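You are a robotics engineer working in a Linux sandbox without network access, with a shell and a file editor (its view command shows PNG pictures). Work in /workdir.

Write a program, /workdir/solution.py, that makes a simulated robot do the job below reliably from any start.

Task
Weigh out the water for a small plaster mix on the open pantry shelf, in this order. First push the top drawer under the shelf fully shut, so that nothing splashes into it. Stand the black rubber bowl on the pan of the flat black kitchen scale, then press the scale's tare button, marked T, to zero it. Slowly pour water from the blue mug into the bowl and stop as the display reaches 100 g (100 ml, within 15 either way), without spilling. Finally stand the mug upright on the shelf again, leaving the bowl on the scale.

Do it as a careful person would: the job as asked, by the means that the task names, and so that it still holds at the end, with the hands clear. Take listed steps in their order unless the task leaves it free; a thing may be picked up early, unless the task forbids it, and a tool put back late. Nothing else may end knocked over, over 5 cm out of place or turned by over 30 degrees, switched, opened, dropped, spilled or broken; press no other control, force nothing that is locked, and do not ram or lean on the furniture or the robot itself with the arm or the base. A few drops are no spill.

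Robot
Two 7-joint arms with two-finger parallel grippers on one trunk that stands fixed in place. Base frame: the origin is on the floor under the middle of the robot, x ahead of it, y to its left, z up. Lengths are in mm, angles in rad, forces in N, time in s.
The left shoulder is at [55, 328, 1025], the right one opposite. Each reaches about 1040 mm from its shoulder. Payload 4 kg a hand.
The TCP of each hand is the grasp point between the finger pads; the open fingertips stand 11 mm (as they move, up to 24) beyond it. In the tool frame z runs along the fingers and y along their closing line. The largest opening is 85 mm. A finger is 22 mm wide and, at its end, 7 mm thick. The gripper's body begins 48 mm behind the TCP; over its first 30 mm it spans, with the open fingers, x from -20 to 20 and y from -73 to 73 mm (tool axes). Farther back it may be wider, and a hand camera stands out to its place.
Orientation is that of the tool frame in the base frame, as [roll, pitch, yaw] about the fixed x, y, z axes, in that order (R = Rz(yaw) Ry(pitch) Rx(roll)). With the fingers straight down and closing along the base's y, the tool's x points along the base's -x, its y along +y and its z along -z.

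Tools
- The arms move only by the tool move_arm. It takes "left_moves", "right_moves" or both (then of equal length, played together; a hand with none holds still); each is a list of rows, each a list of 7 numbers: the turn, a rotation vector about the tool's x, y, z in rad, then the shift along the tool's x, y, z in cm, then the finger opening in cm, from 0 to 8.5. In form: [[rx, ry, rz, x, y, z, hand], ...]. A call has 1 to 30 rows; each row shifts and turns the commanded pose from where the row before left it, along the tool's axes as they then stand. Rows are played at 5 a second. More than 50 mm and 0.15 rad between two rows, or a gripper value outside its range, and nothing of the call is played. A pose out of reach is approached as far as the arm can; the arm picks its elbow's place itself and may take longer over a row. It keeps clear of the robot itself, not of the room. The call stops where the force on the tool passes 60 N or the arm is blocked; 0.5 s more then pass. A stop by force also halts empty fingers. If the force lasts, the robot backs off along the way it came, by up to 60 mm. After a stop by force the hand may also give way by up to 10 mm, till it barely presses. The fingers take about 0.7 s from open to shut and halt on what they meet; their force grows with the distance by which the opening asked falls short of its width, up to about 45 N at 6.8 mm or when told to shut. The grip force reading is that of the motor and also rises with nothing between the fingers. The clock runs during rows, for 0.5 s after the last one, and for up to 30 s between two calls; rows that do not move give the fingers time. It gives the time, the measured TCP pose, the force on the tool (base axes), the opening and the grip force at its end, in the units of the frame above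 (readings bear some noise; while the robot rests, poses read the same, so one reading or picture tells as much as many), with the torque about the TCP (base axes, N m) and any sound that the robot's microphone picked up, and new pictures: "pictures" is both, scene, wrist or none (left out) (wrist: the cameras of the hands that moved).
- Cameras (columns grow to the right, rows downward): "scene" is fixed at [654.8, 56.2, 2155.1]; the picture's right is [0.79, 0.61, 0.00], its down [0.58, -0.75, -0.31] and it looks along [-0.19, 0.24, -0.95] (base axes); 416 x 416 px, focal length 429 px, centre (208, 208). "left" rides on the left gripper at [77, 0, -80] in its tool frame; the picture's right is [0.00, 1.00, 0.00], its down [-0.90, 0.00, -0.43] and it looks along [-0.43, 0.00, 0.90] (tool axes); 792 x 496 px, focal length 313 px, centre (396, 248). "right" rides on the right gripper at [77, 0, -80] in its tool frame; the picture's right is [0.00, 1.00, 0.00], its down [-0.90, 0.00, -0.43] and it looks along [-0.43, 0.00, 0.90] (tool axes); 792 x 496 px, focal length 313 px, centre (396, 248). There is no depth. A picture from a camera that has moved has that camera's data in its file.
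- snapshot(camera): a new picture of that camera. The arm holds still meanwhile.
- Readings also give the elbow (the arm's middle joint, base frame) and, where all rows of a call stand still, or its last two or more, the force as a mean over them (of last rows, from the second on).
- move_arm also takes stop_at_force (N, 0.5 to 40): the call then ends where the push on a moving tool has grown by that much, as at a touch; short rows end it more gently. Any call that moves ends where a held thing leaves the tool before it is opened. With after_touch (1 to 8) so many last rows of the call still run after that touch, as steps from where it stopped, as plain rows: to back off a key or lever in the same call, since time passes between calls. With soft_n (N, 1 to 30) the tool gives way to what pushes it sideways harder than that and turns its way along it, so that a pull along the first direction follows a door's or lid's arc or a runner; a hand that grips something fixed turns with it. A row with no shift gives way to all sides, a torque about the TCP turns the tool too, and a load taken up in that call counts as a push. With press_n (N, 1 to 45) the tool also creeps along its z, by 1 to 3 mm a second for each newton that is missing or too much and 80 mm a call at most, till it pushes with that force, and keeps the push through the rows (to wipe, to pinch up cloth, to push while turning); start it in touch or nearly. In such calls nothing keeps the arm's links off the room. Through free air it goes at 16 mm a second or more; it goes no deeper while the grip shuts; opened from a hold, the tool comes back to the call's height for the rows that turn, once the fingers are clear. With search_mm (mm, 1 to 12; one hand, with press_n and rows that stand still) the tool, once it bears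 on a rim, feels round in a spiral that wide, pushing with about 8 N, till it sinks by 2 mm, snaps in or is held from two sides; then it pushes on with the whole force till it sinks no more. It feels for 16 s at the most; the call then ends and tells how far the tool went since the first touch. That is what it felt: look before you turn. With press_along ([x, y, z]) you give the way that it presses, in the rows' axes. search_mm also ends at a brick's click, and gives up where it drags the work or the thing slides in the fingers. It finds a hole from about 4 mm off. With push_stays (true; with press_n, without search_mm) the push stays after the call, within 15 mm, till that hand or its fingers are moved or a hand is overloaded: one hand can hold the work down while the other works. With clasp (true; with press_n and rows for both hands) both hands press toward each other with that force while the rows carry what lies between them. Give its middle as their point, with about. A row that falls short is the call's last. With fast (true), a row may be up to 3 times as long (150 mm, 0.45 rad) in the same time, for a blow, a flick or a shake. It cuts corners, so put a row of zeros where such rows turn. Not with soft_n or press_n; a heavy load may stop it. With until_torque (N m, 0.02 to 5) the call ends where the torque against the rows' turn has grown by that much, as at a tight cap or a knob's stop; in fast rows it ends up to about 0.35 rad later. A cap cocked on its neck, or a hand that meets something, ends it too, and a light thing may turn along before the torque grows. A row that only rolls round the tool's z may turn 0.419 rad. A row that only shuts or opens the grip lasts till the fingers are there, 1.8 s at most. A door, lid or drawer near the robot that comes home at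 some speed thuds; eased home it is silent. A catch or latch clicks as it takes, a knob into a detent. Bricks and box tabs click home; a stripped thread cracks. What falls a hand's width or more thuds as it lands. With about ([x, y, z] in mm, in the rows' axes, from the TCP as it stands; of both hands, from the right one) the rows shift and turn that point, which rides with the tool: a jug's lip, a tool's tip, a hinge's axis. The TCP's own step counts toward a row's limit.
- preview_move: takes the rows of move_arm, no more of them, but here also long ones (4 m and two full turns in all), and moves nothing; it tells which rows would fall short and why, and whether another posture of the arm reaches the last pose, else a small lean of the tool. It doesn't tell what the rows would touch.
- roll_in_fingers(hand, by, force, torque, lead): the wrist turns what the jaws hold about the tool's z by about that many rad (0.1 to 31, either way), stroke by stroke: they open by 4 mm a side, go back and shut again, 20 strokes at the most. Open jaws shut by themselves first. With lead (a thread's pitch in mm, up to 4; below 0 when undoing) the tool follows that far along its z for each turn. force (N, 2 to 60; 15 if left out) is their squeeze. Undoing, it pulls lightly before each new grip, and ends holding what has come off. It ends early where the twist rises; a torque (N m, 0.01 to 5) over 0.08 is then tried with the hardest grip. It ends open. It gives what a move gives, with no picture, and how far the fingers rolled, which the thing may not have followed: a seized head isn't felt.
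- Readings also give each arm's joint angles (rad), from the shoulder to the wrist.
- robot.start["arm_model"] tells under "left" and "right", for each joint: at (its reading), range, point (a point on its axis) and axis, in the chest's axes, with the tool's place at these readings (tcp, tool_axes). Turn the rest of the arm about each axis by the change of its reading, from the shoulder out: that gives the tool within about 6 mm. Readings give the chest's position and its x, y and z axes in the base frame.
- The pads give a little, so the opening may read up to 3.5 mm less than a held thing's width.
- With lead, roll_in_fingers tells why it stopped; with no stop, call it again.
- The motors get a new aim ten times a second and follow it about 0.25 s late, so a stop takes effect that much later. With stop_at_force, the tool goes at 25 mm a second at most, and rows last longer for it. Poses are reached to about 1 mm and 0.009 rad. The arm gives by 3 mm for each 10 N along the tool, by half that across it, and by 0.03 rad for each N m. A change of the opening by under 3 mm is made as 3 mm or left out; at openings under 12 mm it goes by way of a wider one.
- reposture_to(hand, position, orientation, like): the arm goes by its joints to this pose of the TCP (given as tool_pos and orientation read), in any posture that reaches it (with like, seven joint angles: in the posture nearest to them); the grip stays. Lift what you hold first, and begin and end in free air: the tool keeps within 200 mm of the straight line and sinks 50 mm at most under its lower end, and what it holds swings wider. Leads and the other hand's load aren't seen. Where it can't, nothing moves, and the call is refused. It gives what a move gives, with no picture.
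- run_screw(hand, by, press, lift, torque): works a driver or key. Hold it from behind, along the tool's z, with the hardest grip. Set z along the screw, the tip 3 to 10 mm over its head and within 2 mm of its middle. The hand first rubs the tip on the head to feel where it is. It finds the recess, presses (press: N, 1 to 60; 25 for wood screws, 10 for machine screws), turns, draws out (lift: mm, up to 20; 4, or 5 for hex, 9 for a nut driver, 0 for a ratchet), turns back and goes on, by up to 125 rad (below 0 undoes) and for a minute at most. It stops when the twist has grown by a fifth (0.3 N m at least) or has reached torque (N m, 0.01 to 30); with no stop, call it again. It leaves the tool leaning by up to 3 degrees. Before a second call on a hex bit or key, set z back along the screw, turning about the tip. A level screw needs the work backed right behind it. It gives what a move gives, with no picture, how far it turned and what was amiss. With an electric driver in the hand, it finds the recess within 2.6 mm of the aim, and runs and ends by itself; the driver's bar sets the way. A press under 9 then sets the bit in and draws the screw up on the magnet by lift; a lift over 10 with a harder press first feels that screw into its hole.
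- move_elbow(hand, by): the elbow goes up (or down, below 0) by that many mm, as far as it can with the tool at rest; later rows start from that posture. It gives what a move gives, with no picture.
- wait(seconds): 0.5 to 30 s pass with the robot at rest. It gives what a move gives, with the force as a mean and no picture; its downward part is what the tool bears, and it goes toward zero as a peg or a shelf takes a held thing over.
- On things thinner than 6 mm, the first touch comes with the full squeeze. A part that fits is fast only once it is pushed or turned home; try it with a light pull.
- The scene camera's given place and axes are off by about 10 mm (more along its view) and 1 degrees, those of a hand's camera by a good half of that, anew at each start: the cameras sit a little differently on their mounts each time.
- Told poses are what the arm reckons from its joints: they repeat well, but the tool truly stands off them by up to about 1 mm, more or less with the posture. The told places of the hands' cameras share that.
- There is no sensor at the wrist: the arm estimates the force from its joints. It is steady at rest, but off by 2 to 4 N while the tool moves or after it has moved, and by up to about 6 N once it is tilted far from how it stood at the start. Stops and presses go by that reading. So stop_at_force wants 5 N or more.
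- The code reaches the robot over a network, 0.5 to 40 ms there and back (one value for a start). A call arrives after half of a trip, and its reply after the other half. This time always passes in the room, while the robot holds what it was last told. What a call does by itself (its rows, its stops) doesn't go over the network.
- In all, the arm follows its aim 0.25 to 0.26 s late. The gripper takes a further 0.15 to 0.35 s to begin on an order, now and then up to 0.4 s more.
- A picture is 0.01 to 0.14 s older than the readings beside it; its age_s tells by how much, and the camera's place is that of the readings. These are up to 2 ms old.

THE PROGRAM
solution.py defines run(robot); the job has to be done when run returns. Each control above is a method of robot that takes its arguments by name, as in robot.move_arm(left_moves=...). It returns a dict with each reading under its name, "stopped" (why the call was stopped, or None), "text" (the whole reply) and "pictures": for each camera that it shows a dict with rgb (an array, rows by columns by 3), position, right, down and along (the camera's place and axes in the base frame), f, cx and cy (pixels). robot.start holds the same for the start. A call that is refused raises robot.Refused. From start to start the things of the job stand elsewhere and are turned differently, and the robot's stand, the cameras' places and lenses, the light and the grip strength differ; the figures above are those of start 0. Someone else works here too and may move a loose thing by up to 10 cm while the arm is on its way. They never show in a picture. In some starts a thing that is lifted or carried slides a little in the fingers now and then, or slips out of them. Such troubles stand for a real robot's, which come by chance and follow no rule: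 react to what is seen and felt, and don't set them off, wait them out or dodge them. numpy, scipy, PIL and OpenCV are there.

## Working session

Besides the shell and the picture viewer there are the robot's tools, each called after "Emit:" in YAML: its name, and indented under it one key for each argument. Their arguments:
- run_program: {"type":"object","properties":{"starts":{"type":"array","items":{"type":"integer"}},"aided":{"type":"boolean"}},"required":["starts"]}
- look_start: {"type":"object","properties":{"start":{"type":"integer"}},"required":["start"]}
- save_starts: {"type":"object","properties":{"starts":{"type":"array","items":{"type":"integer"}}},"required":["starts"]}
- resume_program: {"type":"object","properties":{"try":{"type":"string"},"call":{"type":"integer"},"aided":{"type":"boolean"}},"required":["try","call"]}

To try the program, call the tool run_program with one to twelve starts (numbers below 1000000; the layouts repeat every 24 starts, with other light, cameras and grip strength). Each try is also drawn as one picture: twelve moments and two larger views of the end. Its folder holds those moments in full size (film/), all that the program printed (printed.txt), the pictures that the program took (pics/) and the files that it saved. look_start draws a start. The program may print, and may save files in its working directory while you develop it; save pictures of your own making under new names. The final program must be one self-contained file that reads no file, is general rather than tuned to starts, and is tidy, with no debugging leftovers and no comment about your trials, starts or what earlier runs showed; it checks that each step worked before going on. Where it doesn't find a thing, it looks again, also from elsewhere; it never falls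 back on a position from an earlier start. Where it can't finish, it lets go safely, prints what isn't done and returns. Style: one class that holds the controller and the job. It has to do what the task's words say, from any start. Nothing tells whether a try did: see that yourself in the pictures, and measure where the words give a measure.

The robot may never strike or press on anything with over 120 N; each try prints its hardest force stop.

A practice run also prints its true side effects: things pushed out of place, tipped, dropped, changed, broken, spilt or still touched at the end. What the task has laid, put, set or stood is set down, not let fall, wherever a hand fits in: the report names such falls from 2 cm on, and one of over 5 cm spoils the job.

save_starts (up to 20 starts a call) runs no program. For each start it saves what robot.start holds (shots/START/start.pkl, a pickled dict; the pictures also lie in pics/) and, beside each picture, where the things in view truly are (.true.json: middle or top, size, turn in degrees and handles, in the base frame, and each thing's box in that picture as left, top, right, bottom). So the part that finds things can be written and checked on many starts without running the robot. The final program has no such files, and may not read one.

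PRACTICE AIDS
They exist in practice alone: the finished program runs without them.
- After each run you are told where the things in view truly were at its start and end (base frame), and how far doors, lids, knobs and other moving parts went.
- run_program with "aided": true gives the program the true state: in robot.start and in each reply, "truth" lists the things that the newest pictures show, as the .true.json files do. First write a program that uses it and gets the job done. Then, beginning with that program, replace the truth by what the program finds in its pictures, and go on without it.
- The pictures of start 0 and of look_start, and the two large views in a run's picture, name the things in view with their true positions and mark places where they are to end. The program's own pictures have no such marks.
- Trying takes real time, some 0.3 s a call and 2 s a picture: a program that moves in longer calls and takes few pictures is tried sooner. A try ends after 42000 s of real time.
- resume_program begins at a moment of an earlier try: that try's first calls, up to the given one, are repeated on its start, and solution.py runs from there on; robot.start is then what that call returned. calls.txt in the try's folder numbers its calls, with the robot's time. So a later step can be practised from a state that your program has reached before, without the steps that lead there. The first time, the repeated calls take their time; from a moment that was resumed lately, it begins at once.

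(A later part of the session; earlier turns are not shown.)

```bash
cd /workdir; for s in 25 28 40 44 46; do echo "#### $s"; grep -n -B6 -A3 "setback:" runs/023_start$s/printed.txt | cut -c1-170; done | head -190
```

```text
#### 25
28-[  163| 97.1]   bay 0.38 err [3.6 5.4 0. ] -0.3deg
29-[  163| 97.1] PLAN bowl_ways left 4.6 [ 309.4 -178.    54.1] veer 7 dip 30 []
30-[  173|103.3]   feel left 12 False [ 290.1 -211.6   75.6] to go 1.1 F [0.8, 1.2, 0.7] []
31-[  176|104.3]   v10 left bowl True (0.75, 0.75) q0.75 [ 364.1 -199.4    0. ] err [ 0.1 -1.2  0. ]
32-[  176|104.3]   bay 0.3 err [4.2 7.1 0. ] -0.3deg
33-[  182|107.3]   feel left 10 True [ 296.5 -202.5   66.1] to go 28.5 F [0.7, -0.1, 0.6] []
34:setback: the fingers ran against the bowl
35-[  197|118.1] == survey
36-[  199|118.1]   v11 scene mug True (0.62, 0.62) q0.5 [-225.9 -194.5    0. ] err [ 0.5 12.8  0. ] -2.3deg
37-[  200|118.1]   v11 scene scale True (1.0, 1.0) q0.93 [ 92.1 -79.1   0. ] err [ 4.8 10.5  0. ] -0.3deg
#### 28
116-[ 3742|258.9]   v57 READ None (0.77,) tilt 66.4
117-[ 3762|258.9]   v58 gauge 0.57 [ 0.  -0.   0.1] [ 0. -0. -0.] w 78.7 (array([-2.1,  0.5,  4.4]), 64, np.float64(66.3))
118-[ 3774|258.9]   v59 READ None (0.77,) tilt 66.4
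119-[ 3796|258.9]   v60 gauge 0.55 [-0.1 -0.  -0.2] [ 0. -0. -0.] w 78.7 (array([-1.9,  0.5,  4.2]), 64, np.float64(66.3))
120-[ 3809|258.9]   v61 READ None (0.76,) tilt 66.4
121-[ 3832|258.9]   v62 gauge 0.57 [-0.1 -0.1 -0. ] [ 0. -0. -0.] w 78.7 (array([-1.9,  0.5,  4.1]), 64, np.float64(66.3))
122:setback: the display can't be read
123-[ 3832|258.9] == put_back
124-[ 4248|273.4]   v63 gauge 0.55 [-0.6 -1.   0.1] [-0.  0. -0.] w 78.7 (array([-1.2, -0.8,  4.7]), 3, np.float64(0.3))
125-[ 4278|277.4]   v64 gauge 0.55 [0.  0.1 0.2] [-0.  0. -0.] w 78.7 (array([-0.8, -1.2,  4.3]), 3, np.float64(0.3))
#### 40
54-[  265|154.5]   bay 0.0 err [4.3 0.8 0. ] 0.4deg
55-[  273|158.6]   feel right 8 True [ 236.2 -177.    45.2] to go 6.9 F [-0.2, 1.0, 4.5] ['heard: click']
56-[  283|164.0]   v16 right scale True (0.76, 0.76) q0.56 [180.9 -84.4   0. ] err [1.7 0.7 0. ] 0.2deg
57-[  283|164.0]   v16 right bowl True (0.73, 0.81) q0.92 [184.4 -69.   18. ] err [ 3.1 -1.8  0. ]
58-[  283|164.0]   bay 0.17 err [4.3 0.8 0. ] 0.4deg
59-[  283|164.0]   v16 READ 0 (0.97,) 
60:setback: it found no way there; nothing moved
61-[  292|170.2] == survey
62-[  293|170.2]   v17 scene mug True (0.34, 0.34) q0.6 [-38.9   0.1   0. ] err [12.3  3.3  0. ] 2.4deg
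63-[  294|170.2]   v17 scene scale True (0.99, 0.99) q0.71 [180.9 -84.4   0. ] err [1.7 0.7 0. ] 0.2deg
#### 44
22-[  126| 75.6]   feel right 20 True [  -1.  -265.3  -77. ] to go 50.6 F [-1.0, 7.1, 1.2] []
23-[  129| 76.9]   feel right 20 True [  -0.9 -265.3  -76.7] to go 50.6 F [-2.4, 6.3, 1.6] []
24-[  134| 78.3]   feel right 30 True [  -1.2 -265.3  -76.2] to go 50.6 F [-5.6, 4.4, 2.6] []
25-[  140| 80.1]   feel right 40 True [  -1.1 -265.3  -76.2] to go 50.6 F [-6.7, 3.8, 3.3] []
26-[  146| 81.8]   feel right 40 True [  -0.2 -265.3  -76.5] to go 50.5 F [-8.1, 3.3, 3.9] []
27-[  152| 83.6]   feel right 40 True [  -0.  -265.3  -76.6] to go 50.5 F [-8.0, 3.1, 2.9] []
28:setback: the drawer does not go in
29-[  172| 97.5] == survey
30-[  174| 97.5]   v8 scene mug True (0.55, 0.55) q0.61 [-382.5   56.4    0. ] err [ 1.1 14.6  0. ] 3.0deg
31-[  174| 97.5]   v8 scene scale True (1.0, 1.0) q0.9 [-58.2 -81.9   0. ] err [ 5.3 13.   0. ] -0.0deg
--
38-[  213|118.9]   feel right 20 True [-120.1 -265.3  -76.3] to go 50.6 F [-3.6, 4.8, 3.0] []
39-[  218|120.2]   feel right 20 True [-120.3 -265.3  -76.2] to go 50.6 F [-3.9, 4.3, 1.9] []
40-[  223|121.8]   feel right 30 True [-120.4 -265.3  -76.6] to go 50.6 F [-3.3, 4.8, 1.6] []
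41-[  229|123.5]   feel right 40 True [-120.7 -265.3  -76.7] to go 50.6 F [-4.4, 3.9, 2.7] []
42-[  235|125.3]   feel right 40 True [-121.  -265.3  -76.9] to go 50.6 F [-6.6, 4.1, 3.0] []
43-[  242|127.0]   feel right 40 True [-120.6 -265.3  -77. ] to go 50.6 F [-7.7, 1.4, 2.8] []
44:setback: the drawer does not go in
45-[  262|141.1] == survey
46-[  263|141.1]   v9 scene mug True (0.52, 0.52) q0.55 [-382.5   56.4    0. ] err [ 1.1 14.6  0. ] 3.0deg
47-[  264|141.1]   v9 scene scale True (1.0, 1.0) q0.93 [-58.2 -81.9   0. ] err [ 5.3 13.   0. ] -0.0deg
--
54-[  308|167.5]   feel right 20 True [ -59.5 -265.   -81.2] to go 50.5 F [-5.2, 5.2, -0.9] []
55-[  313|168.7]   feel right 20 True [ -59.9 -265.   -81. ] to go 50.5 F [-5.9, 4.2, 0.0] []
56-[  318|170.3]   feel right 30 True [ -60.4 -264.9  -81.2] to go 50.4 F [-5.5, 4.5, 0.0] []
57-[  323|171.9]   feel right 40 True [ -60.7 -264.9  -81. ] to go 50.4 F [-6.5, 5.1, 1.2] []
58-[  329|173.7]   feel right 40 True [ -60.6 -265.   -81.2] to go 50.5 F [-7.8, 5.1, 1.2] []
59-[  335|175.4]   feel right 40 True [ -60.  -264.9  -81.5] to go 50.4 F [-6.6, 4.5, 1.3] []
60:setback: the drawer does not go in
61-[  352|186.9] == survey
62-[  353|186.9]   v10 scene mug True (0.54, 0.54) q0.6 [-382.5   56.4    0. ] err [ 1.1 14.6  0. ] 3.0deg
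63-[  354|186.9]   v10 scene scale True (1.0, 1.0) q0.89 [-58.2 -81.9   0. ] err [ 5.3 13.   0. ] -0.0deg
--
70-[  394|209.3]   feel right 20 True [  -0.  -264.9  -79.7] to go 50.4 F [-4.2, 5.5, 0.1] []
71-[  398|210.6]   feel right 20 True [  -0.5 -264.9  -79.4] to go 50.5 F [-5.4, 5.3, 0.9] []
72-[  402|212.1]   feel right 30 True [  -1.1 -265.1  -79.7] to go 50.7 F [-6.2, 5.3, 0.4] []
73-[  408|213.7]   feel right 40 True [  -0.8 -265.1  -80. ] to go 50.6 F [-7.9, 4.1, 1.9] []
74-[  413|215.4]   feel right 40 True [  -0.2 -264.8  -80. ] to go 50.3 F [-9.7, 3.6, 1.8] []
75-[  419|217.2]   feel right 40 True [  -0.3 -264.8  -80.1] to go 50.3 F [-9.7, 4.5, 1.0] []
76:setback: the drawer does not go in
77-[  441|233.5] == survey
78-[  443|233.5]   v11 scene mug True (0.56, 0.56) q0.6 [-382.5   56.4    0. ] err [ 1.1 14.6  0. ] 3.0deg
79-[  444|233.5]   v11 scene scale True (1.0, 1.0) q0.9 [-58.2 -81.9   0. ] err [ 5.3 13.   0. ] -0.0deg
--
86-[  490|258.4]   feel right 20 True [  -0.1 -264.9  -80.8] to go 50.4 F [-3.7, 5.6, -0.7] []
87-[  494|259.8]   feel right 20 True [  -0.2 -264.9  -80.6] to go 50.4 F [-4.2, 4.8, -0.6] []
88-[  498|261.2]   feel right 30 True [  -0.8 -265.   -80.6] to go 50.5 F [-5.9, 5.4, -1.7] []
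89-[  504|263.0]   feel right 40 True [  -1.  -265.   -80.9] to go 50.5 F [-6.5, 4.8, -0.1] []
90-[  509|264.7]   feel right 40 True [  -0.2 -264.8  -80.5] to go 50.3 F [-8.2, 3.4, 0.5] []
91-[  515|266.4]   feel right 40 True [   0.2 -264.8  -80.8] to go 50.3 F [-8.9, 3.5, 0.9] []
92:setback: the drawer does not go in
93:setback: stopped (right hand): the arm was blocked (hand on something outside); the commanded pose is now the measured one
94-[  541|285.2] == survey
95-[  543|285.2]   v12 scene mug True (0.55, 0.55) q0.66 [-382.5   56.4    0. ] err [ 1.1 14.6  0. ] 3.0deg
96-[  543|285.2]   v12 scene scale True (1.0, 1.0) q0.9 [-58.2 -81.9   0. ] err [ 5.3 13.   0. ] -0.0deg
--
103-[  581|307.6]   feel right 20 True [   0.4 -265.2  -76.2] to go 50.5 F [-4.0, 4.1, 0.1] []
104-[  585|308.9]   feel right 20 True [  -0.  -265.4  -75.6] to go 50.7 F [-4.0, 3.9, 0.7] []
105-[  590|310.4]   feel right 30 True [  -0.6 -265.3  -76.3] to go 50.6 F [-4.8, 3.3, 1.9] []
106-[  595|312.2]   feel right 40 True [  -1.3 -265.3  -76.5] to go 50.6 F [-5.7, 3.3, 2.5] []
107-[  600|313.8]   feel right 40 True [  -0.6 -265.1  -76.9] to go 50.3 F [-8.4, 2.3, 4.4] []
108-[  605|315.6]   feel right 40 True [  -0.9 -265.1  -76.8] to go 50.4 F [-7.6, 2.5, 4.7] []
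109:setback: the drawer does not go in
110-[  622|327.0] == survey
111-[  624|327.0]   v13 scene mug True (0.55, 0.55) q0.57 [-382.5   56.4    0. ] err [ 1.1 14.6  0. ] 3.0deg
112-[  624|327.0]   v13 scene scale True (1.0, 1.0) q0.89 [-58.2 -81.9   0. ] err [ 5.3 13.   0. ] -0.0deg
#### 46
13-[   83| 55.1] == survey
14-[   85| 55.1]   v7 scene mug True (0.65,) q0.58 [-345.9 -187.4    0. ] err [-0.5 -6.5  0. ] -1.3deg
15-[   85| 55.1]   v7 scene scale True (1.0,) q0.88 [  -1.7 -179.1    0. ] err [ 3.8 -4.6  0. ] -0.0deg
16-[   85| 55.1]   v7 scene bowl True (1.0,) q0.82 [ 206.6 -102.7    0. ] err [ 4.9 -4.5  0. ]
17-[   85| 55.1] == shut_drawer
18-[   86| 55.1] PLAN drawer_ways left 1.5 [ 120.  -243.4  -85. ] veer 47 dip 5 []
19:setback: it found no way there; nothing moved
20-[   99| 64.8] == survey
21-[  101| 64.8]   v8 scene mug True (0.64, 0.64) q0.54 [-345.9 -187.4    0. ] err [-0.5 -6.5  0. ] -1.3deg
22-[  101| 64.8]   v8 scene scale True (1.0, 1.0) q0.88 [  -1.7 -179.1    0. ] err [ 3.8 -4.6  0. ] -0.0deg
```

```bash
cd /workdir; sed -n '/== tare/,/== pour/p' runs/023_start25/printed.txt | cut -c1-200
```

```text
[  290|166.9] == tare
[  290|166.9] PLAN tare_ways right 1.5 [ 147.1 -171.5   39.4] veer -15 dip 45 []
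[  301|174.8]   grip right 0.0 18.8
[  304|175.9]   v17 right scale True (0.56, 0.57) q0.44 [ 87.5 -83.6   0. ] err [1.1 2.8 0. ] -0.0deg
[  304|175.9]   v17 right bowl True (0.76, 0.76) q0.98 [ 90.1 -57.8  18. ] err [1.9 0.6 0. ]
[  304|175.9]   bay 0.11 err [5.2 3.9 0. ] -0.3deg
[  304|175.9] PLAN tare_ways right 1.2 [ 143.9 -178.9   39.4] veer -15 dip 45 []
[  314|181.3]   feel right 12 False [ 144.1 -178.8   59.3] to go 1.0 F [-0.5, -0.4, 0.0] []
[  316|182.3]   v18 right scale True (0.53, 0.51) q0.42 [ 87.3 -84.9   0. ] err [0.9 1.5 0. ] 0.1deg
[  316|182.3]   bay 0.0 err [5.2 3.9 0. ] -0.3deg
[  324|186.4]   feel right 8 False [ 143.8 -180.    42.8] to go 5.8 F [0.1, -0.1, 3.7] ['heard: click']
[  334|192.0]   v19 right scale True (0.73, 0.72) q0.47 [ 87.5 -83.4   0. ] err [1.1 3.  0. ] 0.4deg
[  334|192.0]   v19 right bowl True (0.73, 0.73) q0.98 [ 90.1 -57.8  18. ] err [1.8 0.6 0. ]
[  334|192.0]   bay 0.1 err [5.2 3.9 0. ] -0.3deg
[  334|192.0]   v19 READ 0 (0.96,) 
[  341|198.3] == survey
[  343|198.3]   v20 scene mug True (0.61, 0.61) q0.5 [-226.8 -191.3    0. ] err [ 0.5 12.8  0. ] -2.3deg
[  344|198.3]   v20 scene scale True (1.0, 1.0) q0.93 [ 87.5 -83.4   0. ] err [1.1 3.  0. ] 0.4deg
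[  344|198.3]   v20 scene bowl True (0.7, 0.59) q0.44 [ 90.1 -57.8  18. ] err [1.8 0.6 0. ]
[  344|198.3] == pour
```

```bash
cd /workdir; sed -n '1,36p;112,135p' runs/023_start44/printed.txt | cut -c1-200; grep -h -A4 "PLAN drawer" runs/023_start*/printed.txt | grep -v "^--" | cut -c1-150 | head -70
```

```text
[    1|  0.0]   v1 scene bay (0.85,) 0.84 [  5.1 -12.   -8.2   0.3  -0.   -1.5]
[    1|  0.0]   mount left [ 1.2  4.1 -3.5] [-0.  -0.   0.2] 0.88
[    1|  0.0]   mount right [ 3.6  2.5 -8.7] [ 0.1 -0.2 -0.1] 0.75
[   39| 27.1] == measure_bay
[   39| 27.1] PLAN lookout_ways left 0.4 [ -75.  -373.9  292.1] veer 21 dip 33 []
[   55| 37.6] PLAN lookout_ways right 0.7 [  75.  -373.9  292.1] veer -42 dip 33 []
[   77| 53.5]   v4 left bay (0.76,) 0.73 [ 9.9 20.5  0.   0.   0.  -0.2]
[   77| 53.5]   v5 right bay (0.84,) 0.82 [-0.6  3.3  0.   0.   0.   0.2]
[   78| 53.5]   v6 scene bay (0.85,) 0.83 [  4.9 -12.2  -7.9   0.3   0.   -1.4]
[   78| 53.5]   v4 rail -369.0
[   78| 53.5]   v5 rail -369.0
[   78| 53.5]   v6 rail -333.0
[   78| 53.5] == survey
[   80| 53.5]   v7 scene mug True (0.54,) q0.59 [-382.5   56.4    0. ] err [ 1.1 14.6  0. ] 3.0deg
[   80| 53.5]   v7 scene scale True (1.0,) q0.89 [-58.2 -81.9   0. ] err [ 5.3 13.   0. ] -0.0deg
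[   80| 53.5]   v7 scene bowl True (1.0,) q0.85 [343.5 -25.9   0. ] err [ 9. 14.  0.]
[   80| 53.5] == shut_drawer
[   81| 53.5] PLAN drawer_ways right 0.8 [  -0.  -244.8  -76.9] veer -36 dip 25 []
[  100| 67.0]   grip right 0.0 31.9
[  118| 73.2]   feel right 12 True [  -0.2 -265.3  -75.8] to go 50.6 F [-2.5, 7.2, 1.0] ['heard: click']
[  122| 74.3]   feel right 12 True [  -0.7 -265.3  -75.7] to go 50.6 F [-1.7, 6.7, 0.4] []
[  126| 75.6]   feel right 20 True [  -1.  -265.3  -77. ] to go 50.6 F [-1.0, 7.1, 1.2] []
[  129| 76.9]   feel right 20 True [  -0.9 -265.3  -76.7] to go 50.6 F [-2.4, 6.3, 1.6] []
[  134| 78.3]   feel right 30 True [  -1.2 -265.3  -76.2] to go 50.6 F [-5.6, 4.4, 2.6] []
[  140| 80.1]   feel right 40 True [  -1.1 -265.3  -76.2] to go 50.6 F [-6.7, 3.8, 3.3] []
[  146| 81.8]   feel right 40 True [  -0.2 -265.3  -76.5] to go 50.5 F [-8.1, 3.3, 3.9] []
[  152| 83.6]   feel right 40 True [  -0.  -265.3  -76.6] to go 50.5 F [-8.0, 3.1, 2.9] []
setback: the drawer does not go in
[  172| 97.5] == survey
[  174| 97.5]   v8 scene mug True (0.55, 0.55) q0.61 [-382.5   56.4    0. ] err [ 1.1 14.6  0. ] 3.0deg
[  174| 97.5]   v8 scene scale True (1.0, 1.0) q0.9 [-58.2 -81.9   0. ] err [ 5.3 13.   0. ] -0.0deg
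[  175| 97.5]   v8 scene bowl True (1.0, 1.0) q0.83 [343.5 -25.9   0. ] err [ 9. 14.  0.]
[  175| 97.5] == shut_drawer
[  175| 97.5] PLAN drawer_ways right 1.1 [-120.  -244.8  -76.9] veer -43 dip 25 []
[  192|110.2]   grip right 0.0 23.7
[  204|116.5]   feel right 12 True [-119.5 -265.1  -77.1] to go 50.4 F [-2.8, 6.1, 1.3] []
[  624|327.0]   v13 scene scale True (1.0, 1.0) q0.89 [-58.2 -81.9   0. ] err [ 5.3 13.   0. ] -0.0deg
[  624|327.0]   v13 scene bowl True (1.0, 1.0) q0.83 [343.5 -25.9   0. ] err [ 9. 14.  0.]
[  624|327.0] == shut_drawer
[  625|327.0] PLAN drawer_ways right 1.4 [  -5.6 -244.3  -85. ] veer -51 dip 5 []
[  643|340.6]   grip right 0.0 32.1
[  655|346.7]   feel right 12 True [  -5.  -263.9  -85.9] to go 49.6 F [-1.7, 4.7, 1.2] []
[  658|347.8]   feel right 12 True [  -5.3 -263.9  -85.5] to go 49.6 F [-2.1, 4.8, 1.4] []
[  662|349.0]   feel right 20 True [  -5.7 -263.9  -85.8] to go 49.6 F [-4.4, 3.9, 1.6] []
[  665|350.2]   feel right 20 True [  -5.7 -263.9  -85.6] to go 49.6 F [-3.0, 4.4, 0.8] []
[  669|351.6]   feel right 30 True [  -6.6 -263.9  -84.9] to go 49.6 F [-6.2, 4.2, -0.2] []
[  674|353.2]   feel right 40 True [  -5.9 -263.9  -86.2] to go 49.6 F [-8.0, 4.6, 0.0] []
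[  692|365.8] == survey
[  694|365.8]   v14 scene mug True (0.51, 0.51) q0.57 [-382.5   56.4    0. ] err [ 1.1 14.6  0. ] 3.0deg
[  695|365.8]   v14 scene scale True (1.0, 1.0) q0.92 [-58.2 -81.9   0. ] err [ 5.3 13.   0. ] -0.0deg
[  695|365.8]   v14 scene bowl True (1.0, 1.0) q0.75 [343.5 -25.9   0. ] err [ 9. 14.  0.]
[  695|365.8] == place_bowl
[  695|365.8] PLAN bowl_ways right 4.2 [285.3 -36.4  55.2] veer -11 dip 40 []
[  714|379.3]   v15 right bowl True (0.83, 0.83) q0.83 [337.8 -30.8   0. ] err [-1.5  1.   0. ]
[  714|379.3]   bay 0.41 err [-0.3  3.3  0. ] 0.1deg
[  714|379.3] PLAN bowl_ways right 3.4 [388.6 -61.2  55.2] veer -20 dip 40 []
[  723|385.3]   feel right 12 False [378.8 -94.   83.1] to go 1.3 F [-0.4, 4.8, 0.5] []
[  726|386.3]   v16 right bowl True (0.81, 0.81) q0.7 [340. -32.   0.] err [0.3 0.4 0. ]
[  726|386.3]   bay 0.34 err [-0.7  3.1  0. ] 0.2deg
[  731|389.8]   feel right 10 False [391.9 -63.   55.2] to go 1.3 F [-0.8, 3.4, 1.9] []
[   84| 52.0] PLAN drawer_ways right 0.7 [  -0.  -244.8  -76.9] veer -32 dip 25 []
[  102| 65.7]   grip right 0.0 19.1
[  120| 71.9]   feel right 12 True [   1.3 -262.9  -76.1] to go 48.2 F [-2.2, -0.8, -1.7] ['heard: click']
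[  142| 85.0] == survey
[  144| 85.0]   v8 scene mug True (0.61, 0.61) q0.51 [-227.2 -197.1    0. ] err [ 0.5 12.8  0. ] -2.3deg
[   84| 53.5] PLAN drawer_ways right 1.0 [ -60.  -244.8  -76.9] veer -43 dip 25 []
[  102| 67.4]   grip right 0.0 27.8
[  121| 73.9]   feel right 12 True [ -59.9 -255.4  -76.4] to go 40.7 F [-1.4, -1.3, 1.1] ['heard: click']
[  159| 98.5] == survey
[  160| 98.5]   v8 scene mug True (0.49, 0.5) q0.58 [-79.2 -95.4   0. ] err [ 0.2 -1.7  0. ] 1.7deg
[   87| 57.2] PLAN drawer_ways right 1.1 [ -60.  -244.8  -76.9] veer -40 dip 25 []
[  106| 71.8]   grip right 0.0 35.2
[  125| 78.4]   feel right 12 True [ -59.8 -253.7  -76.4] to go 38.9 F [-0.4, 0.9, 1.9] ['heard: click']
[  143| 90.4] == survey
[  145| 90.4]   v8 scene mug True (0.59, 0.59) q0.44 [-434.3   -5.5    0. ] err [-5.7  7.9  0. ] -2.3deg
[   84| 55.8] PLAN drawer_ways right 1.1 [ -60.  -244.8  -76.9] veer -40 dip 25 []
[  104| 70.4]   grip right 0.0 24.4
[  121| 77.2]   feel right 12 True [ -59.5 -251.6  -76.4] to go 36.9 F [-1.0, 2.9, -0.7] ['heard: click']
[  138| 88.9] == survey
[  140| 88.9]   v8 scene mug True (0.5, 0.5) q0.55 [-202.9  162.3    0. ] err [-0.4  1.2  0. ] -1.4deg
[   87| 56.7] PLAN drawer_ways right 1.1 [ -60.  -244.8  -76.9] veer -41 dip 25 []
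[  107| 71.7]   grip right 0.0 19.1
[  125| 78.2]   feel right 12 True [ -58.7 -256.6  -76.1] to go 41.8 F [0.8, -3.2, 0.8] ['heard: click']
[  143| 89.8] == survey
[  145| 89.8]   v8 scene mug True (0.53, 0.53) q0.57 [ 10.6 -35.8   0. ] err [ 1.5 -0.7  0. ] 0.8deg
[   88| 58.3] PLAN drawer_ways right 1.0 [ -60.  -244.8  -76.9] veer -41 dip 25 []
[  105| 70.6]   grip right 0.0 24.4
[  122| 77.4]   feel right 12 True [ -60.5 -254.6  -76.9] to go 39.9 F [3.4, 2.4, 3.2] ['heard: click']
[  139| 89.0] == survey
[  141| 89.0]   v8 scene mug True (0.55, 0.54) q0.58 [-408.8   19.7    0. ] err [-4.6  0.   0. ] 3.9deg
[   88| 56.8] PLAN drawer_ways left 1.0 [  -0.  -244.8  -76.9] veer 33 dip 25 []
[  109| 71.3]   grip left 0.0 26.1
[  128| 78.0]   feel left 12 True [  -0.8 -256.9  -77.4] to go 42.1 F [-1.4, -1.8, 3.3] ['heard: click']
[  149| 91.2] == survey
[  151| 91.2]   v8 scene mug True (0.69, 0.69) q0.4 [-434.9   75.6    0. ] err [-6.4  5.   0. ] -2.5deg
[   81| 52.3] PLAN drawer_ways left 0.8 [  -0.  -244.8  -76.9] veer 18 dip 25 []
[  102| 66.7]   grip left 0.0 24.4
[  122| 73.4]   feel left 12 True [  -0.4 -256.5  -77.1] to go 41.7 F [0.5, -1.4, 1.2] ['heard: click']
[  139| 85.5] == survey
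[  141| 85.5]   v8 scene mug True (0.32, 0.32) q0.42 [-191.4  105.8    0. ] err [2.2 3.9 0. ] 0.7deg
[   91| 58.5] PLAN drawer_ways left 1.2 [ 120.  -244.8  -76.9] veer 41 dip 25 []
[  109| 71.7]   grip left 0.0 21.3
[  127| 78.5]   feel left 12 True [ 119.5 -254.8  -76.8] to go 40.1 F [-2.1, -1.8, -0.5] ['heard: click']
[  147| 90.5] == survey
[  149| 90.5]   v8 scene mug True (0.34, 0.34) q0.56 [-38.9   0.1   0. ] err [12.3  3.3  0. ] 2.4deg
[   83| 52.2] PLAN drawer_ways left 1.6 [  60.  -244.8  -76.9] veer 40 dip 25 []
[  103| 65.9]   grip left 0.0 35.0
[  126| 74.2]   feel left 12 True [  58.3 -246.8  -77.8] to go 32.1 F [-4.0, 1.8, 1.1] []
[  130| 75.2]   feel left 12 True [  59.3 -247.1  -77.7] to go 32.3 F [-4.4, 1.4, 1.3] []
[  135| 76.5]   feel left 20 True [  60.2 -247.   -77.2] to go 32.2 F [-5.4, 2.1, 1.7] []
[   81| 53.5] PLAN drawer_ways right 0.8 [  -0.  -244.8  -76.9] veer -36 dip 25 []
[  100| 67.0]   grip right 0.0 31.9
[  118| 73.2]   feel right 12 True [  -0.2 -265.3  -75.8] to go 50.6 F [-2.5, 7.2, 1.0] ['heard: click']
[  122| 74.3]   feel right 12 True [  -0.7 -265.3  -75.7] to go 50.6 F [-1.7, 6.7, 0.4] []
[  126| 75.6]   feel right 20 True [  -1.  -265.3  -77. ] to go 50.6 F [-1.0, 7.1, 1.2] []
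[  175| 97.5] PLAN drawer_ways right 1.1 [-120.  -244.8  -76.9] veer -43 dip 25 []
[  192|110.2]   grip right 0.0 23.7
[  204|116.5]   feel right 12 True [-119.5 -265.1  -77.1] to go 50.4 F [-2.8, 6.1, 1.3] []
[  209|117.6]   feel right 12 True [-119.6 -265.1  -76.6] to go 50.4 F [-2.5, 5.7, 2.4] []
[  213|118.9]   feel right 20 True [-120.1 -265.3  -76.3] to go 50.6 F [-3.6, 4.8, 3.0] []
[  265|141.1] PLAN drawer_ways right 1.1 [ -60.  -244.5  -81. ] veer -40 dip 15 []
[  289|158.9]   grip right 0.0 31.8
[  301|165.1]   feel right 12 True [ -58.9 -265.2  -81.6] to go 50.8 F [-3.3, 5.9, -0.7] []
[  305|166.2]   feel right 12 True [ -59.1 -265.2  -81.3] to go 50.7 F [-2.8, 5.4, -1.1] []
[  308|167.5]   feel right 20 True [ -59.5 -265.   -81.2] to go 50.5 F [-5.2, 5.2, -0.9] []
[  354|186.9] PLAN drawer_ways right 0.9 [  -0.  -244.5  -81. ] veer -36 dip 15 []
[  374|200.8]   grip right 0.0 32.3
[  386|207.0]   feel right 12 True [   0.7 -264.8  -80.7] to go 50.3 F [-2.2, 6.5, -1.2] []
[  389|208.0]   feel right 12 True [   0.4 -264.8  -80.4] to go 50.3 F [-1.5, 7.3, -0.8] []
[  394|209.3]   feel right 20 True [  -0.  -264.9  -79.7] to go 50.4 F [-4.2, 5.5, 0.1] []
```

View /workdir/runs/023_start44/film.png

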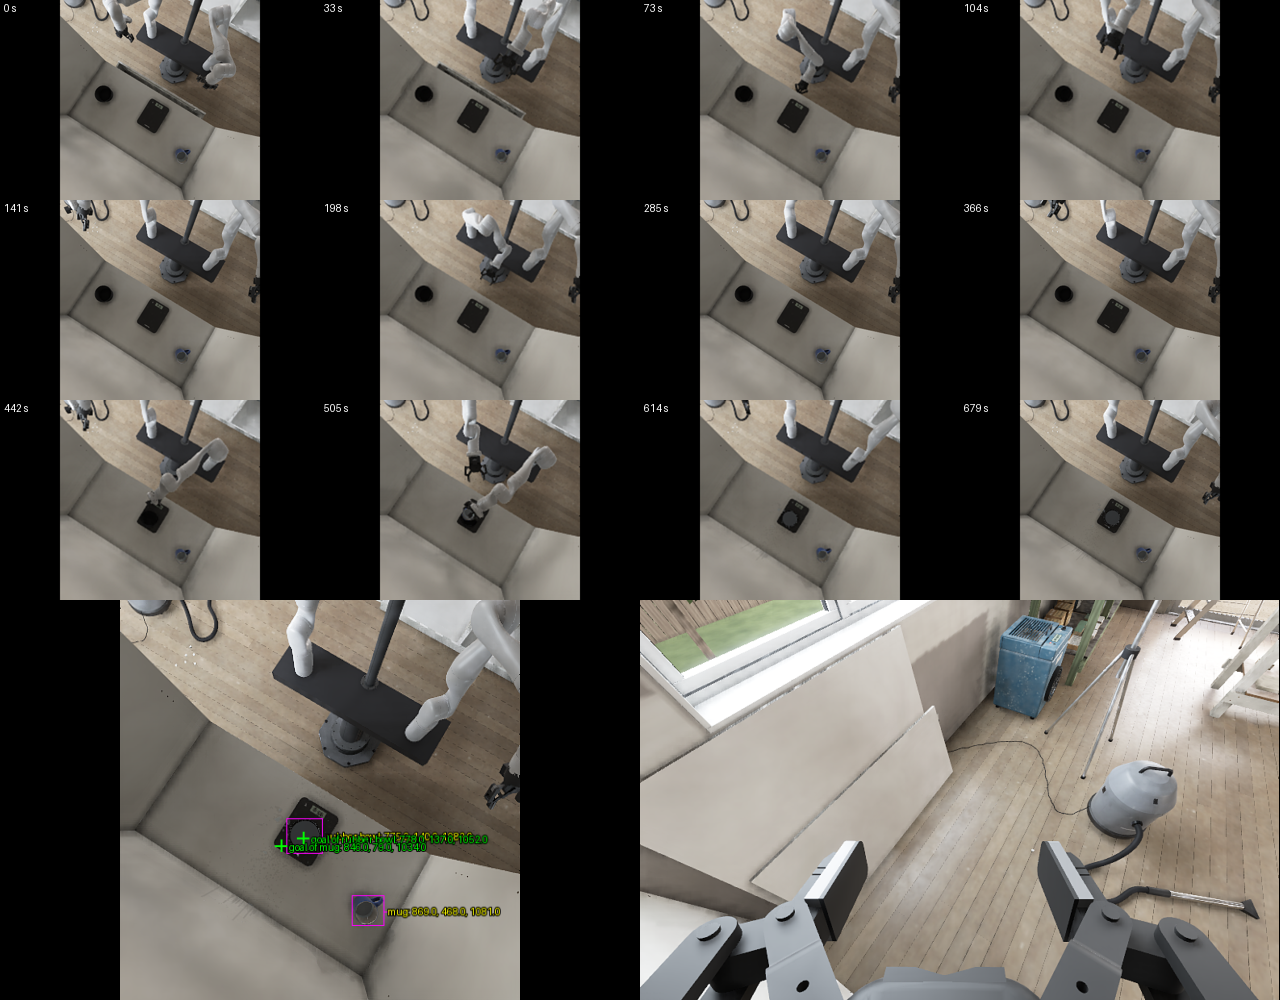

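```bash
cd /workdir; sed -n '135,260p' runs/023_start44/printed.txt | cut -c1-170 | grep -v "  bay "
```

```text
[  731|389.8]   feel right 10 False [391.9 -63.   55.2] to go 1.3 F [-0.8, 3.4, 1.9] []
[  733|391.2]   grip right 6.7 39.2
[  761|403.0]   v17 right scale False (0.11, 0.11) qNone  
[  768|406.1]   feel right 6 True [  6.7 -44.9  74.4] to go 31.3 F [0.4, 5.4, 1.9] []
[  779|412.0]   v18 right mug True (0.72, 0.69) q0.52 [-382.6   52.2    0. ] err [-5.6  1.4  0. ] 5.2deg
[  779|412.0]   v18 right bowl True (0.73, 0.76) q0.83 [-46.  -54.5  18. ] err [0.1 0.  0. ]
[  789|419.2] == survey
[  790|419.2]   v19 scene mug True (0.48, 0.48) q0.59 [-382.6   52.2    0. ] err [-5.6  1.4  0. ] 5.2deg
[  791|419.2]   v19 scene scale True (0.93, 0.94) q0.82 [-51.8 -73.4   0. ] err [ 5.3 13.   0. ] -0.0deg
[  791|419.2]   v19 scene bowl True (0.92, 0.63) q0.44 [-46.  -54.5  18. ] err [0.1 0.  0. ]
[  791|419.2] == tare
[  791|419.2] PLAN tare_ways left 1.8 [   4.4 -169.1   39.4] veer 30 dip 45 []
[  803|428.3]   grip left 0.0 32.1
[  807|429.4]   v20 left scale True (0.51, 0.52) q0.39 [-59.1 -83.7   0. ] err [-1.9  2.8  0. ] 0.1deg
[  807|429.4]   v20 left bowl True (0.81, 0.81) q0.96 [-47.  -55.3  18. ] err [-0.9 -0.8  0. ]
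[  807|429.4] PLAN tare_ways left 1.8 [  -4.5 -171.    41.3] veer 0 dip 65 []
[  817|435.9]   feel left 12 False [  -5.  -170.7   60.3] to go 0.5 F [-0.1, -2.0, 0.5] []
[  820|436.9]   v21 left scale True (0.23, 0.31) q0.26 [-58.7 -85.6   0. ] err [-1.6  0.9  0. ] 0.2deg
[  828|440.9]   feel left 8 False [  -4.1 -172.9   45.1] to go 6.2 F [-1.3, -2.1, 7.1] ['heard: click']
[  840|446.5]   v22 left scale True (0.62, 0.63) q0.49 [-58.6 -84.1   0. ] err [-1.4  2.4  0. ] 0.6deg
[  840|446.5]   v22 left bowl True (0.68, 0.69) q0.85 [-46.8 -55.   18. ] err [-0.7 -0.5  0. ]
[  840|446.5]   v22 READ 0 (0.95,) 
[  850|453.6] == survey
[  852|453.6]   v23 scene mug True (0.45, 0.45) q0.59 [-382.6   52.2    0. ] err [-5.6  1.4  0. ] 5.2deg
[  852|453.6]   v23 scene scale True (0.96, 0.96) q0.82 [-58.6 -84.1   0. ] err [-1.4  2.4  0. ] 0.6deg
[  853|453.6]   v23 scene bowl True (0.94, 0.58) q0.44 [-46.8 -55.   18. ] err [-0.7 -0.5  0. ]
[  853|453.6] == pour
[  853|453.6] PLAN watch_ways right 4.7 [  -2.2 -309.2  108.2] veer -19 dip 10 []
[  853|453.6] PLAN pour_ways left 14.6 [-382.6   52.2   70. ] veer 6 dip 40 [50, -15]
[  870|466.1]   v24 left mug True (0.7, 0.69) q0.43 [-376.   46.    0.] err [-1.3  0.7  0. ] 1.6deg
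[  871|466.1] PLAN watch_ways right 4.3 [  10.3 -264.   154. ] veer 0 dip 30 []
[  871|466.1] PLAN pour_ways left 15.3 [-376.   46.   70.] veer -12 dip 40 [50, -30]
[  878|471.2]   feel left 12 False [-378.5   -4.5  112.1] to go 0.9 F [1.6, -2.1, 0.5] []
[  881|472.2]   v25 left mug True (0.71, 0.71) q0.71 [-376.2   45.7    0. ] err [-1.3 -0.3  0. ] 1.7deg
[  888|476.6]   feel left 10 False [-376.1   45.1   70.7] to go 0.9 F [4.0, -1.1, 1.9] []
[  892|478.6]   grip left 77.1 39.7
[  893|478.6] PLAN watch_ways right 4.6 [  39.8 -303.8  196.3] veer 0 dip 10 []
[  920|488.9]   v26 right scale True (0.71, 0.71) q0.51 [-58.9 -86.1   0. ] err [-2.9  1.4  0. ] 1.0deg
[  920|488.9]   v26 right bowl True (0.66, 0.66) q0.79 [-45.7 -56.9  18. ] err [-0.8 -1.4  0. ]
[  920|488.9]   v26 READ 0 (1.0,) tilt 0.0
[  927|490.9]   v27 gauge 0.54 [-0.2 -0.4  1.9] [ 0. -0.  0.] w 77.1 (array([-1.5,  0.3,  2.4]), 0, np.float64(0.2))
[  927|490.9] PLAN carry_ways left 8.4 [-213.9  -17.   170.1] veer -14 dip 40 []
[  939|495.5]   v28 gauge 0.52 [0.4 0.5 0.4] [-0.  0.  0.] w 77.1 (array([-1.2,  0.9,  3.5]), 0, np.float64(0.2))
[  948|497.9]   v29 gauge 0.52 [-0.1  0.1  0. ] [-0. -0.  0.] w 77.1 (array([-1.8,  0.6,  3.4]), 0, np.float64(0.1))
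[  960|502.2]   v30 gauge 0.59 [-0.3 -0.4 -0.2] [-0. -0. -0.] w 77.1 (array([-0.8,  0.9,  2.5]), 0, np.float64(0.2))
[  963|502.2]   v32 gauge 0.59 [0.  0.  0.1] [-0.  0. -0.] w 77.1 (array([-0.8,  0.8,  2.6]), 0, np.float64(0.2))
[  978|506.3]   v33 READ 0 (1.0,) tilt 18.4
[  980|506.3]   v34 gauge 0.63 [1.4 0.2 0.3] [ 0.4 -0.9  0. ] w 77.1 (array([-1.1,  1.7,  3.7]), 18, np.float64(18.8))
[ 1097|508.2]   v35 READ 0 (1.0,) tilt 25.0
[ 1115|508.2]   v36 gauge 0.63 [ 0.  -0.5  0.7] [ 0.  0. -0.] w 77.1 (array([0.3, 2.5, 3.7]), 24, np.float64(24.6))
[ 1306|510.0]   v37 READ 0 (1.0,) tilt 30.4
[ 1327|510.0]   v38 gauge 0.63 [-0.5 -0.1 -0.7] [-0.  0. -0.] w 77.1 (array([-0.2,  2. ,  3.6]), 30, np.float64(30.2))
[ 1483|511.8]   v39 READ 0 (1.0,) tilt 35.4
[ 1502|511.8]   v40 gauge 0.63 [0.1 0.4 0.6] [-0.  0.  0.] w 77.1 (array([-0.5,  2.2,  3.6]), 35, np.float64(35.2))
[ 1655|513.6]   v41 READ 0 (1.0,) tilt 39.8
[ 1674|513.6]   v42 gauge 0.61 [ 0.3 -0.2 -0.7] [-0. -0. -0.] w 77.1 (array([-0. ,  1.9,  3.6]), 39, np.float64(39.7))
[ 1899|516.2]   v43 READ 0 (1.0,) tilt 43.7
[ 1915|516.2]   v44 gauge 0.63 [-0.1  0.3  0.4] [-0. -0.  0.] w 77.1 (array([-0.4,  2.6,  3. ]), 43, np.float64(43.5))
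[ 2039|517.8]   v45 READ 0 (1.0,) tilt 47.2
[ 2059|517.8]   v46 gauge 0.63 [ 0.3  0.6 -0.4] [-0.  0.  0.] w 77.1 (array([-0.7,  2. ,  2.7]), 47, np.float64(47.1))
[ 2267|519.5]   v47 READ 14 (0.96,) tilt 50.2
[ 2296|519.5]   v48 gauge 0.61 [-0.5 -0.5 -0.2] [ 0. -0.  0.] w 77.1 (array([-1.2,  2.1,  3.5]), 49, np.float64(50.0))
[ 2517|521.1]   v49 READ 31 (0.99,) tilt 53.0
[ 2547|521.1]   v50 gauge 0.61 [0.4 0.3 0.3] [-0.  0.  0.] w 77.1 (array([-0.8,  2.3,  2.6]), 52, np.float64(53.0))
[ 2773|522.8]   v51 READ 44 (0.96,) tilt 55.6
[ 2809|522.8]   v52 gauge 0.59 [-4.6 -1.4  0.3] [-1.2  2.8  0. ] w 77.1 (array([0.9, 2.4, 0.9]), 55, np.float64(53.8))
[ 3068|524.6]   v53 READ 61 (0.99,) tilt 56.3
[ 3101|524.6]   v54 gauge 0.59 [-9.1 -6.7 -0.5] [-2.4  5.5  0. ] w 77.1 (array([ 4.5,  2.2, -2.1]), 58, np.float64(52.7))
[ 3302|526.1]   v55 right bowl True (0.4, 0.41) q0.48 [-46.6 -56.4  18. ] err [-1.7 -0.8  0. ]
[ 3326|526.1]   v56 READ 69 (0.99,) tilt 52.6
[ 3356|526.1]   v57 gauge 0.52 [1.8 3.5 1.3] [-0.4  0.9 -0. ] w 77.1 (array([ 3.3,  1.8, -0.8]), 58, np.float64(51.9))
[ 3613|528.2]   v58 READ 80 (1.0,) tilt 54.7
[ 3635|528.2]   v59 gauge 0.52 [ 2.6 -0.4 -1.6] [ 0.8 -1.8 -0. ] w 77.1 (array([ 1.6,  1.4, -0. ]), 61, np.float64(55.6))
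[ 3834|529.8]   v60 READ 91 (0.99,) tilt 57.8
[ 3853|529.8]   v61 gauge 0.48 [-0.3  0.9  1. ] [-0. -0.  0.] w 77.1 (array([ 2.1,  0.9, -0.7]), 62, np.float64(57.5))
[ 4130|532.1]   v62 READ 101 (0.99,) tilt 58.7
[ 4148|532.1]   v63 gauge 0.55 [-0.7 -0.4 -0.4] [ 0.  0. -0.] w 77.1 (array([ 2.5,  0.7, -0.4]), 63, np.float64(58.6))
[ 4355|537.4]   v64 READ 95 (1.0,) tilt 44.7
[ 4360|537.4]   v65 gauge 0.55 [-1.4 -0.5  0. ] [-0.4  0.9 -0. ] w 77.1 (array([ 3.1,  0.4, -1. ]), 50, np.float64(44.0))
[ 4360|537.4] == put_back
[ 4441|548.8]   v66 gauge 0.45 [ 0.4 -0.1  0.2] [-0.  0. -0.] w 77.1 (array([ 2.8, -1.6, -0.1]), 8, np.float64(0.2))
[ 4455|553.2]   v67 gauge 0.45 [ 0.2  0.2 -0.3] [-0.  0. -0.] w 77.1 (array([ 3. , -0.7,  0. ]), 8, np.float64(0.3))
[ 4466|556.4]   v68 gauge 0.43 [0.6 0.5 0.9] [-0. -0. -0.] w 77.1 (array([ 1.3, -0.5,  0.5]), 8, np.float64(0.3))
[ 4479|560.2]   v69 gauge 0.5 [-0.7 -0.5 -0.9] [-0. -0.  0.] w 77.1 (array([ 3.2,  0.6, -0.1]), 8, np.float64(0.1))
[ 4487|562.9]   feel left 6 True [-376.7   48.7   74.6] to go 35.9 F [1.7, -0.7, -1.5] []
[ 4491|564.1]   feel left 6 True [-376.7   48.2   74.4] to go 35.7 F [1.7, -1.0, -1.1] []
[ 4538|582.1] == survey
[ 4541|582.1]   v70 scene mug True (0.59, 0.59) q0.6 [-376.9   50.2    0. ] err [ 0.6 10.5  0. ] 1.5deg
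[ 4541|582.1]   v70 scene scale True (0.94, 0.94) q0.82 [-58.9 -86.1   0. ] err [-2.9  1.4  0. ] 1.0deg
[ 4541|582.1]   v70 scene bowl False (0.32, 0.16) qNone  
[ 4541|582.1] PLAN lookout_ways left 1.6 [ -75.  -423.9  292.1] veer 25 dip 32 []
[ 4570|601.3] PLAN lookout_ways right 1.0 [ 150.  -373.9  292.1] veer -31 dip 32 []
[ 4597|616.7]   v71 left bowl True (0.62, 0.47) q0.48 [-45.3 -44.7  18. ] err [-0.4 10.8  0. ]
[ 4597|616.7] == place_bowl
[ 4597|616.7] PLAN bowl_ways left 2.0 [  3.  -79.   74.2] veer -1 dip 49 []
[ 4612|625.1]   v73 left bowl True (0.74, 0.72) q0.33 [-45.1 -55.1  18. ] err [-0.2  0.4  0. ]
[ 4612|625.1] PLAN bowl_ways left 2.0 [ 10.3 -75.9  74.2] veer 14 dip 49 []
[ 4618|629.7]   feel left 12 False [   7.5 -105.4  108.3] to go 0.4 F [1.0, -0.6, 1.1] []
[ 4621|630.7]   v74 left bowl True (0.72, 0.72) q0.6 [-45.3 -55.1  18. ] err [-0.4  0.5  0. ]
[ 4627|634.4]   feel left 10 False [  9.2 -75.7  74.6] to go 1.0 F [0.1, -0.9, 2.8] []
[ 4630|635.7]   grip left 6.7 39.7
[ 4644|641.0]   v75 left scale True (0.25, 0.22) q0.18 [-57.1 -86.7   0. ] err [-1.1  0.8  0. ] -0.1deg
[ 4653|644.2]   feel left 6 True [ -18.9 -113.8   74.3] to go 30.1 F [1.5, 0.5, 1.1] []
[ 4666|650.1]   v76 left scale True (0.68, 0.66) q0.56 [-55.9 -85.    0. ] err [0.2 2.5 0. ] -0.0deg
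[ 4667|650.1]   v76 left bowl True (0.68, 0.66) q0.42 [-58.5 -71.6  18. ] err [0.5 0.9 0. ]
[ 4678|657.7] == survey
[ 4680|657.7]   v77 scene mug True (0.58, 0.58) q0.59 [-376.9   50.2    0. ] err [ 0.6 10.5  0. ] 1.5deg
[ 4681|657.7]   v77 scene scale True (0.96, 0.96) q0.79 [-55.9 -85.    0. ] err [0.2 2.5 0. ] -0.0deg
[ 4681|657.7]   v77 scene bowl False (0.37, 0.1) qNone  
[ 4681|657.7] PLAN lookout_ways left 0.6 [-150.  -373.9  292.1] veer 14 dip 32 []
[ 4695|667.4] PLAN lookout_ways right 0.9 [  62.  -377.4  292.1] veer -10 dip 32 []
[ 4712|678.8]   v78 left bowl True (0.61, 0.42) q0.29 [-58.1 -62.7  18. ] err [0.8 9.8 0. ]
the display last showed 95 g
[ 4712|678.8] END setbacks 7
```

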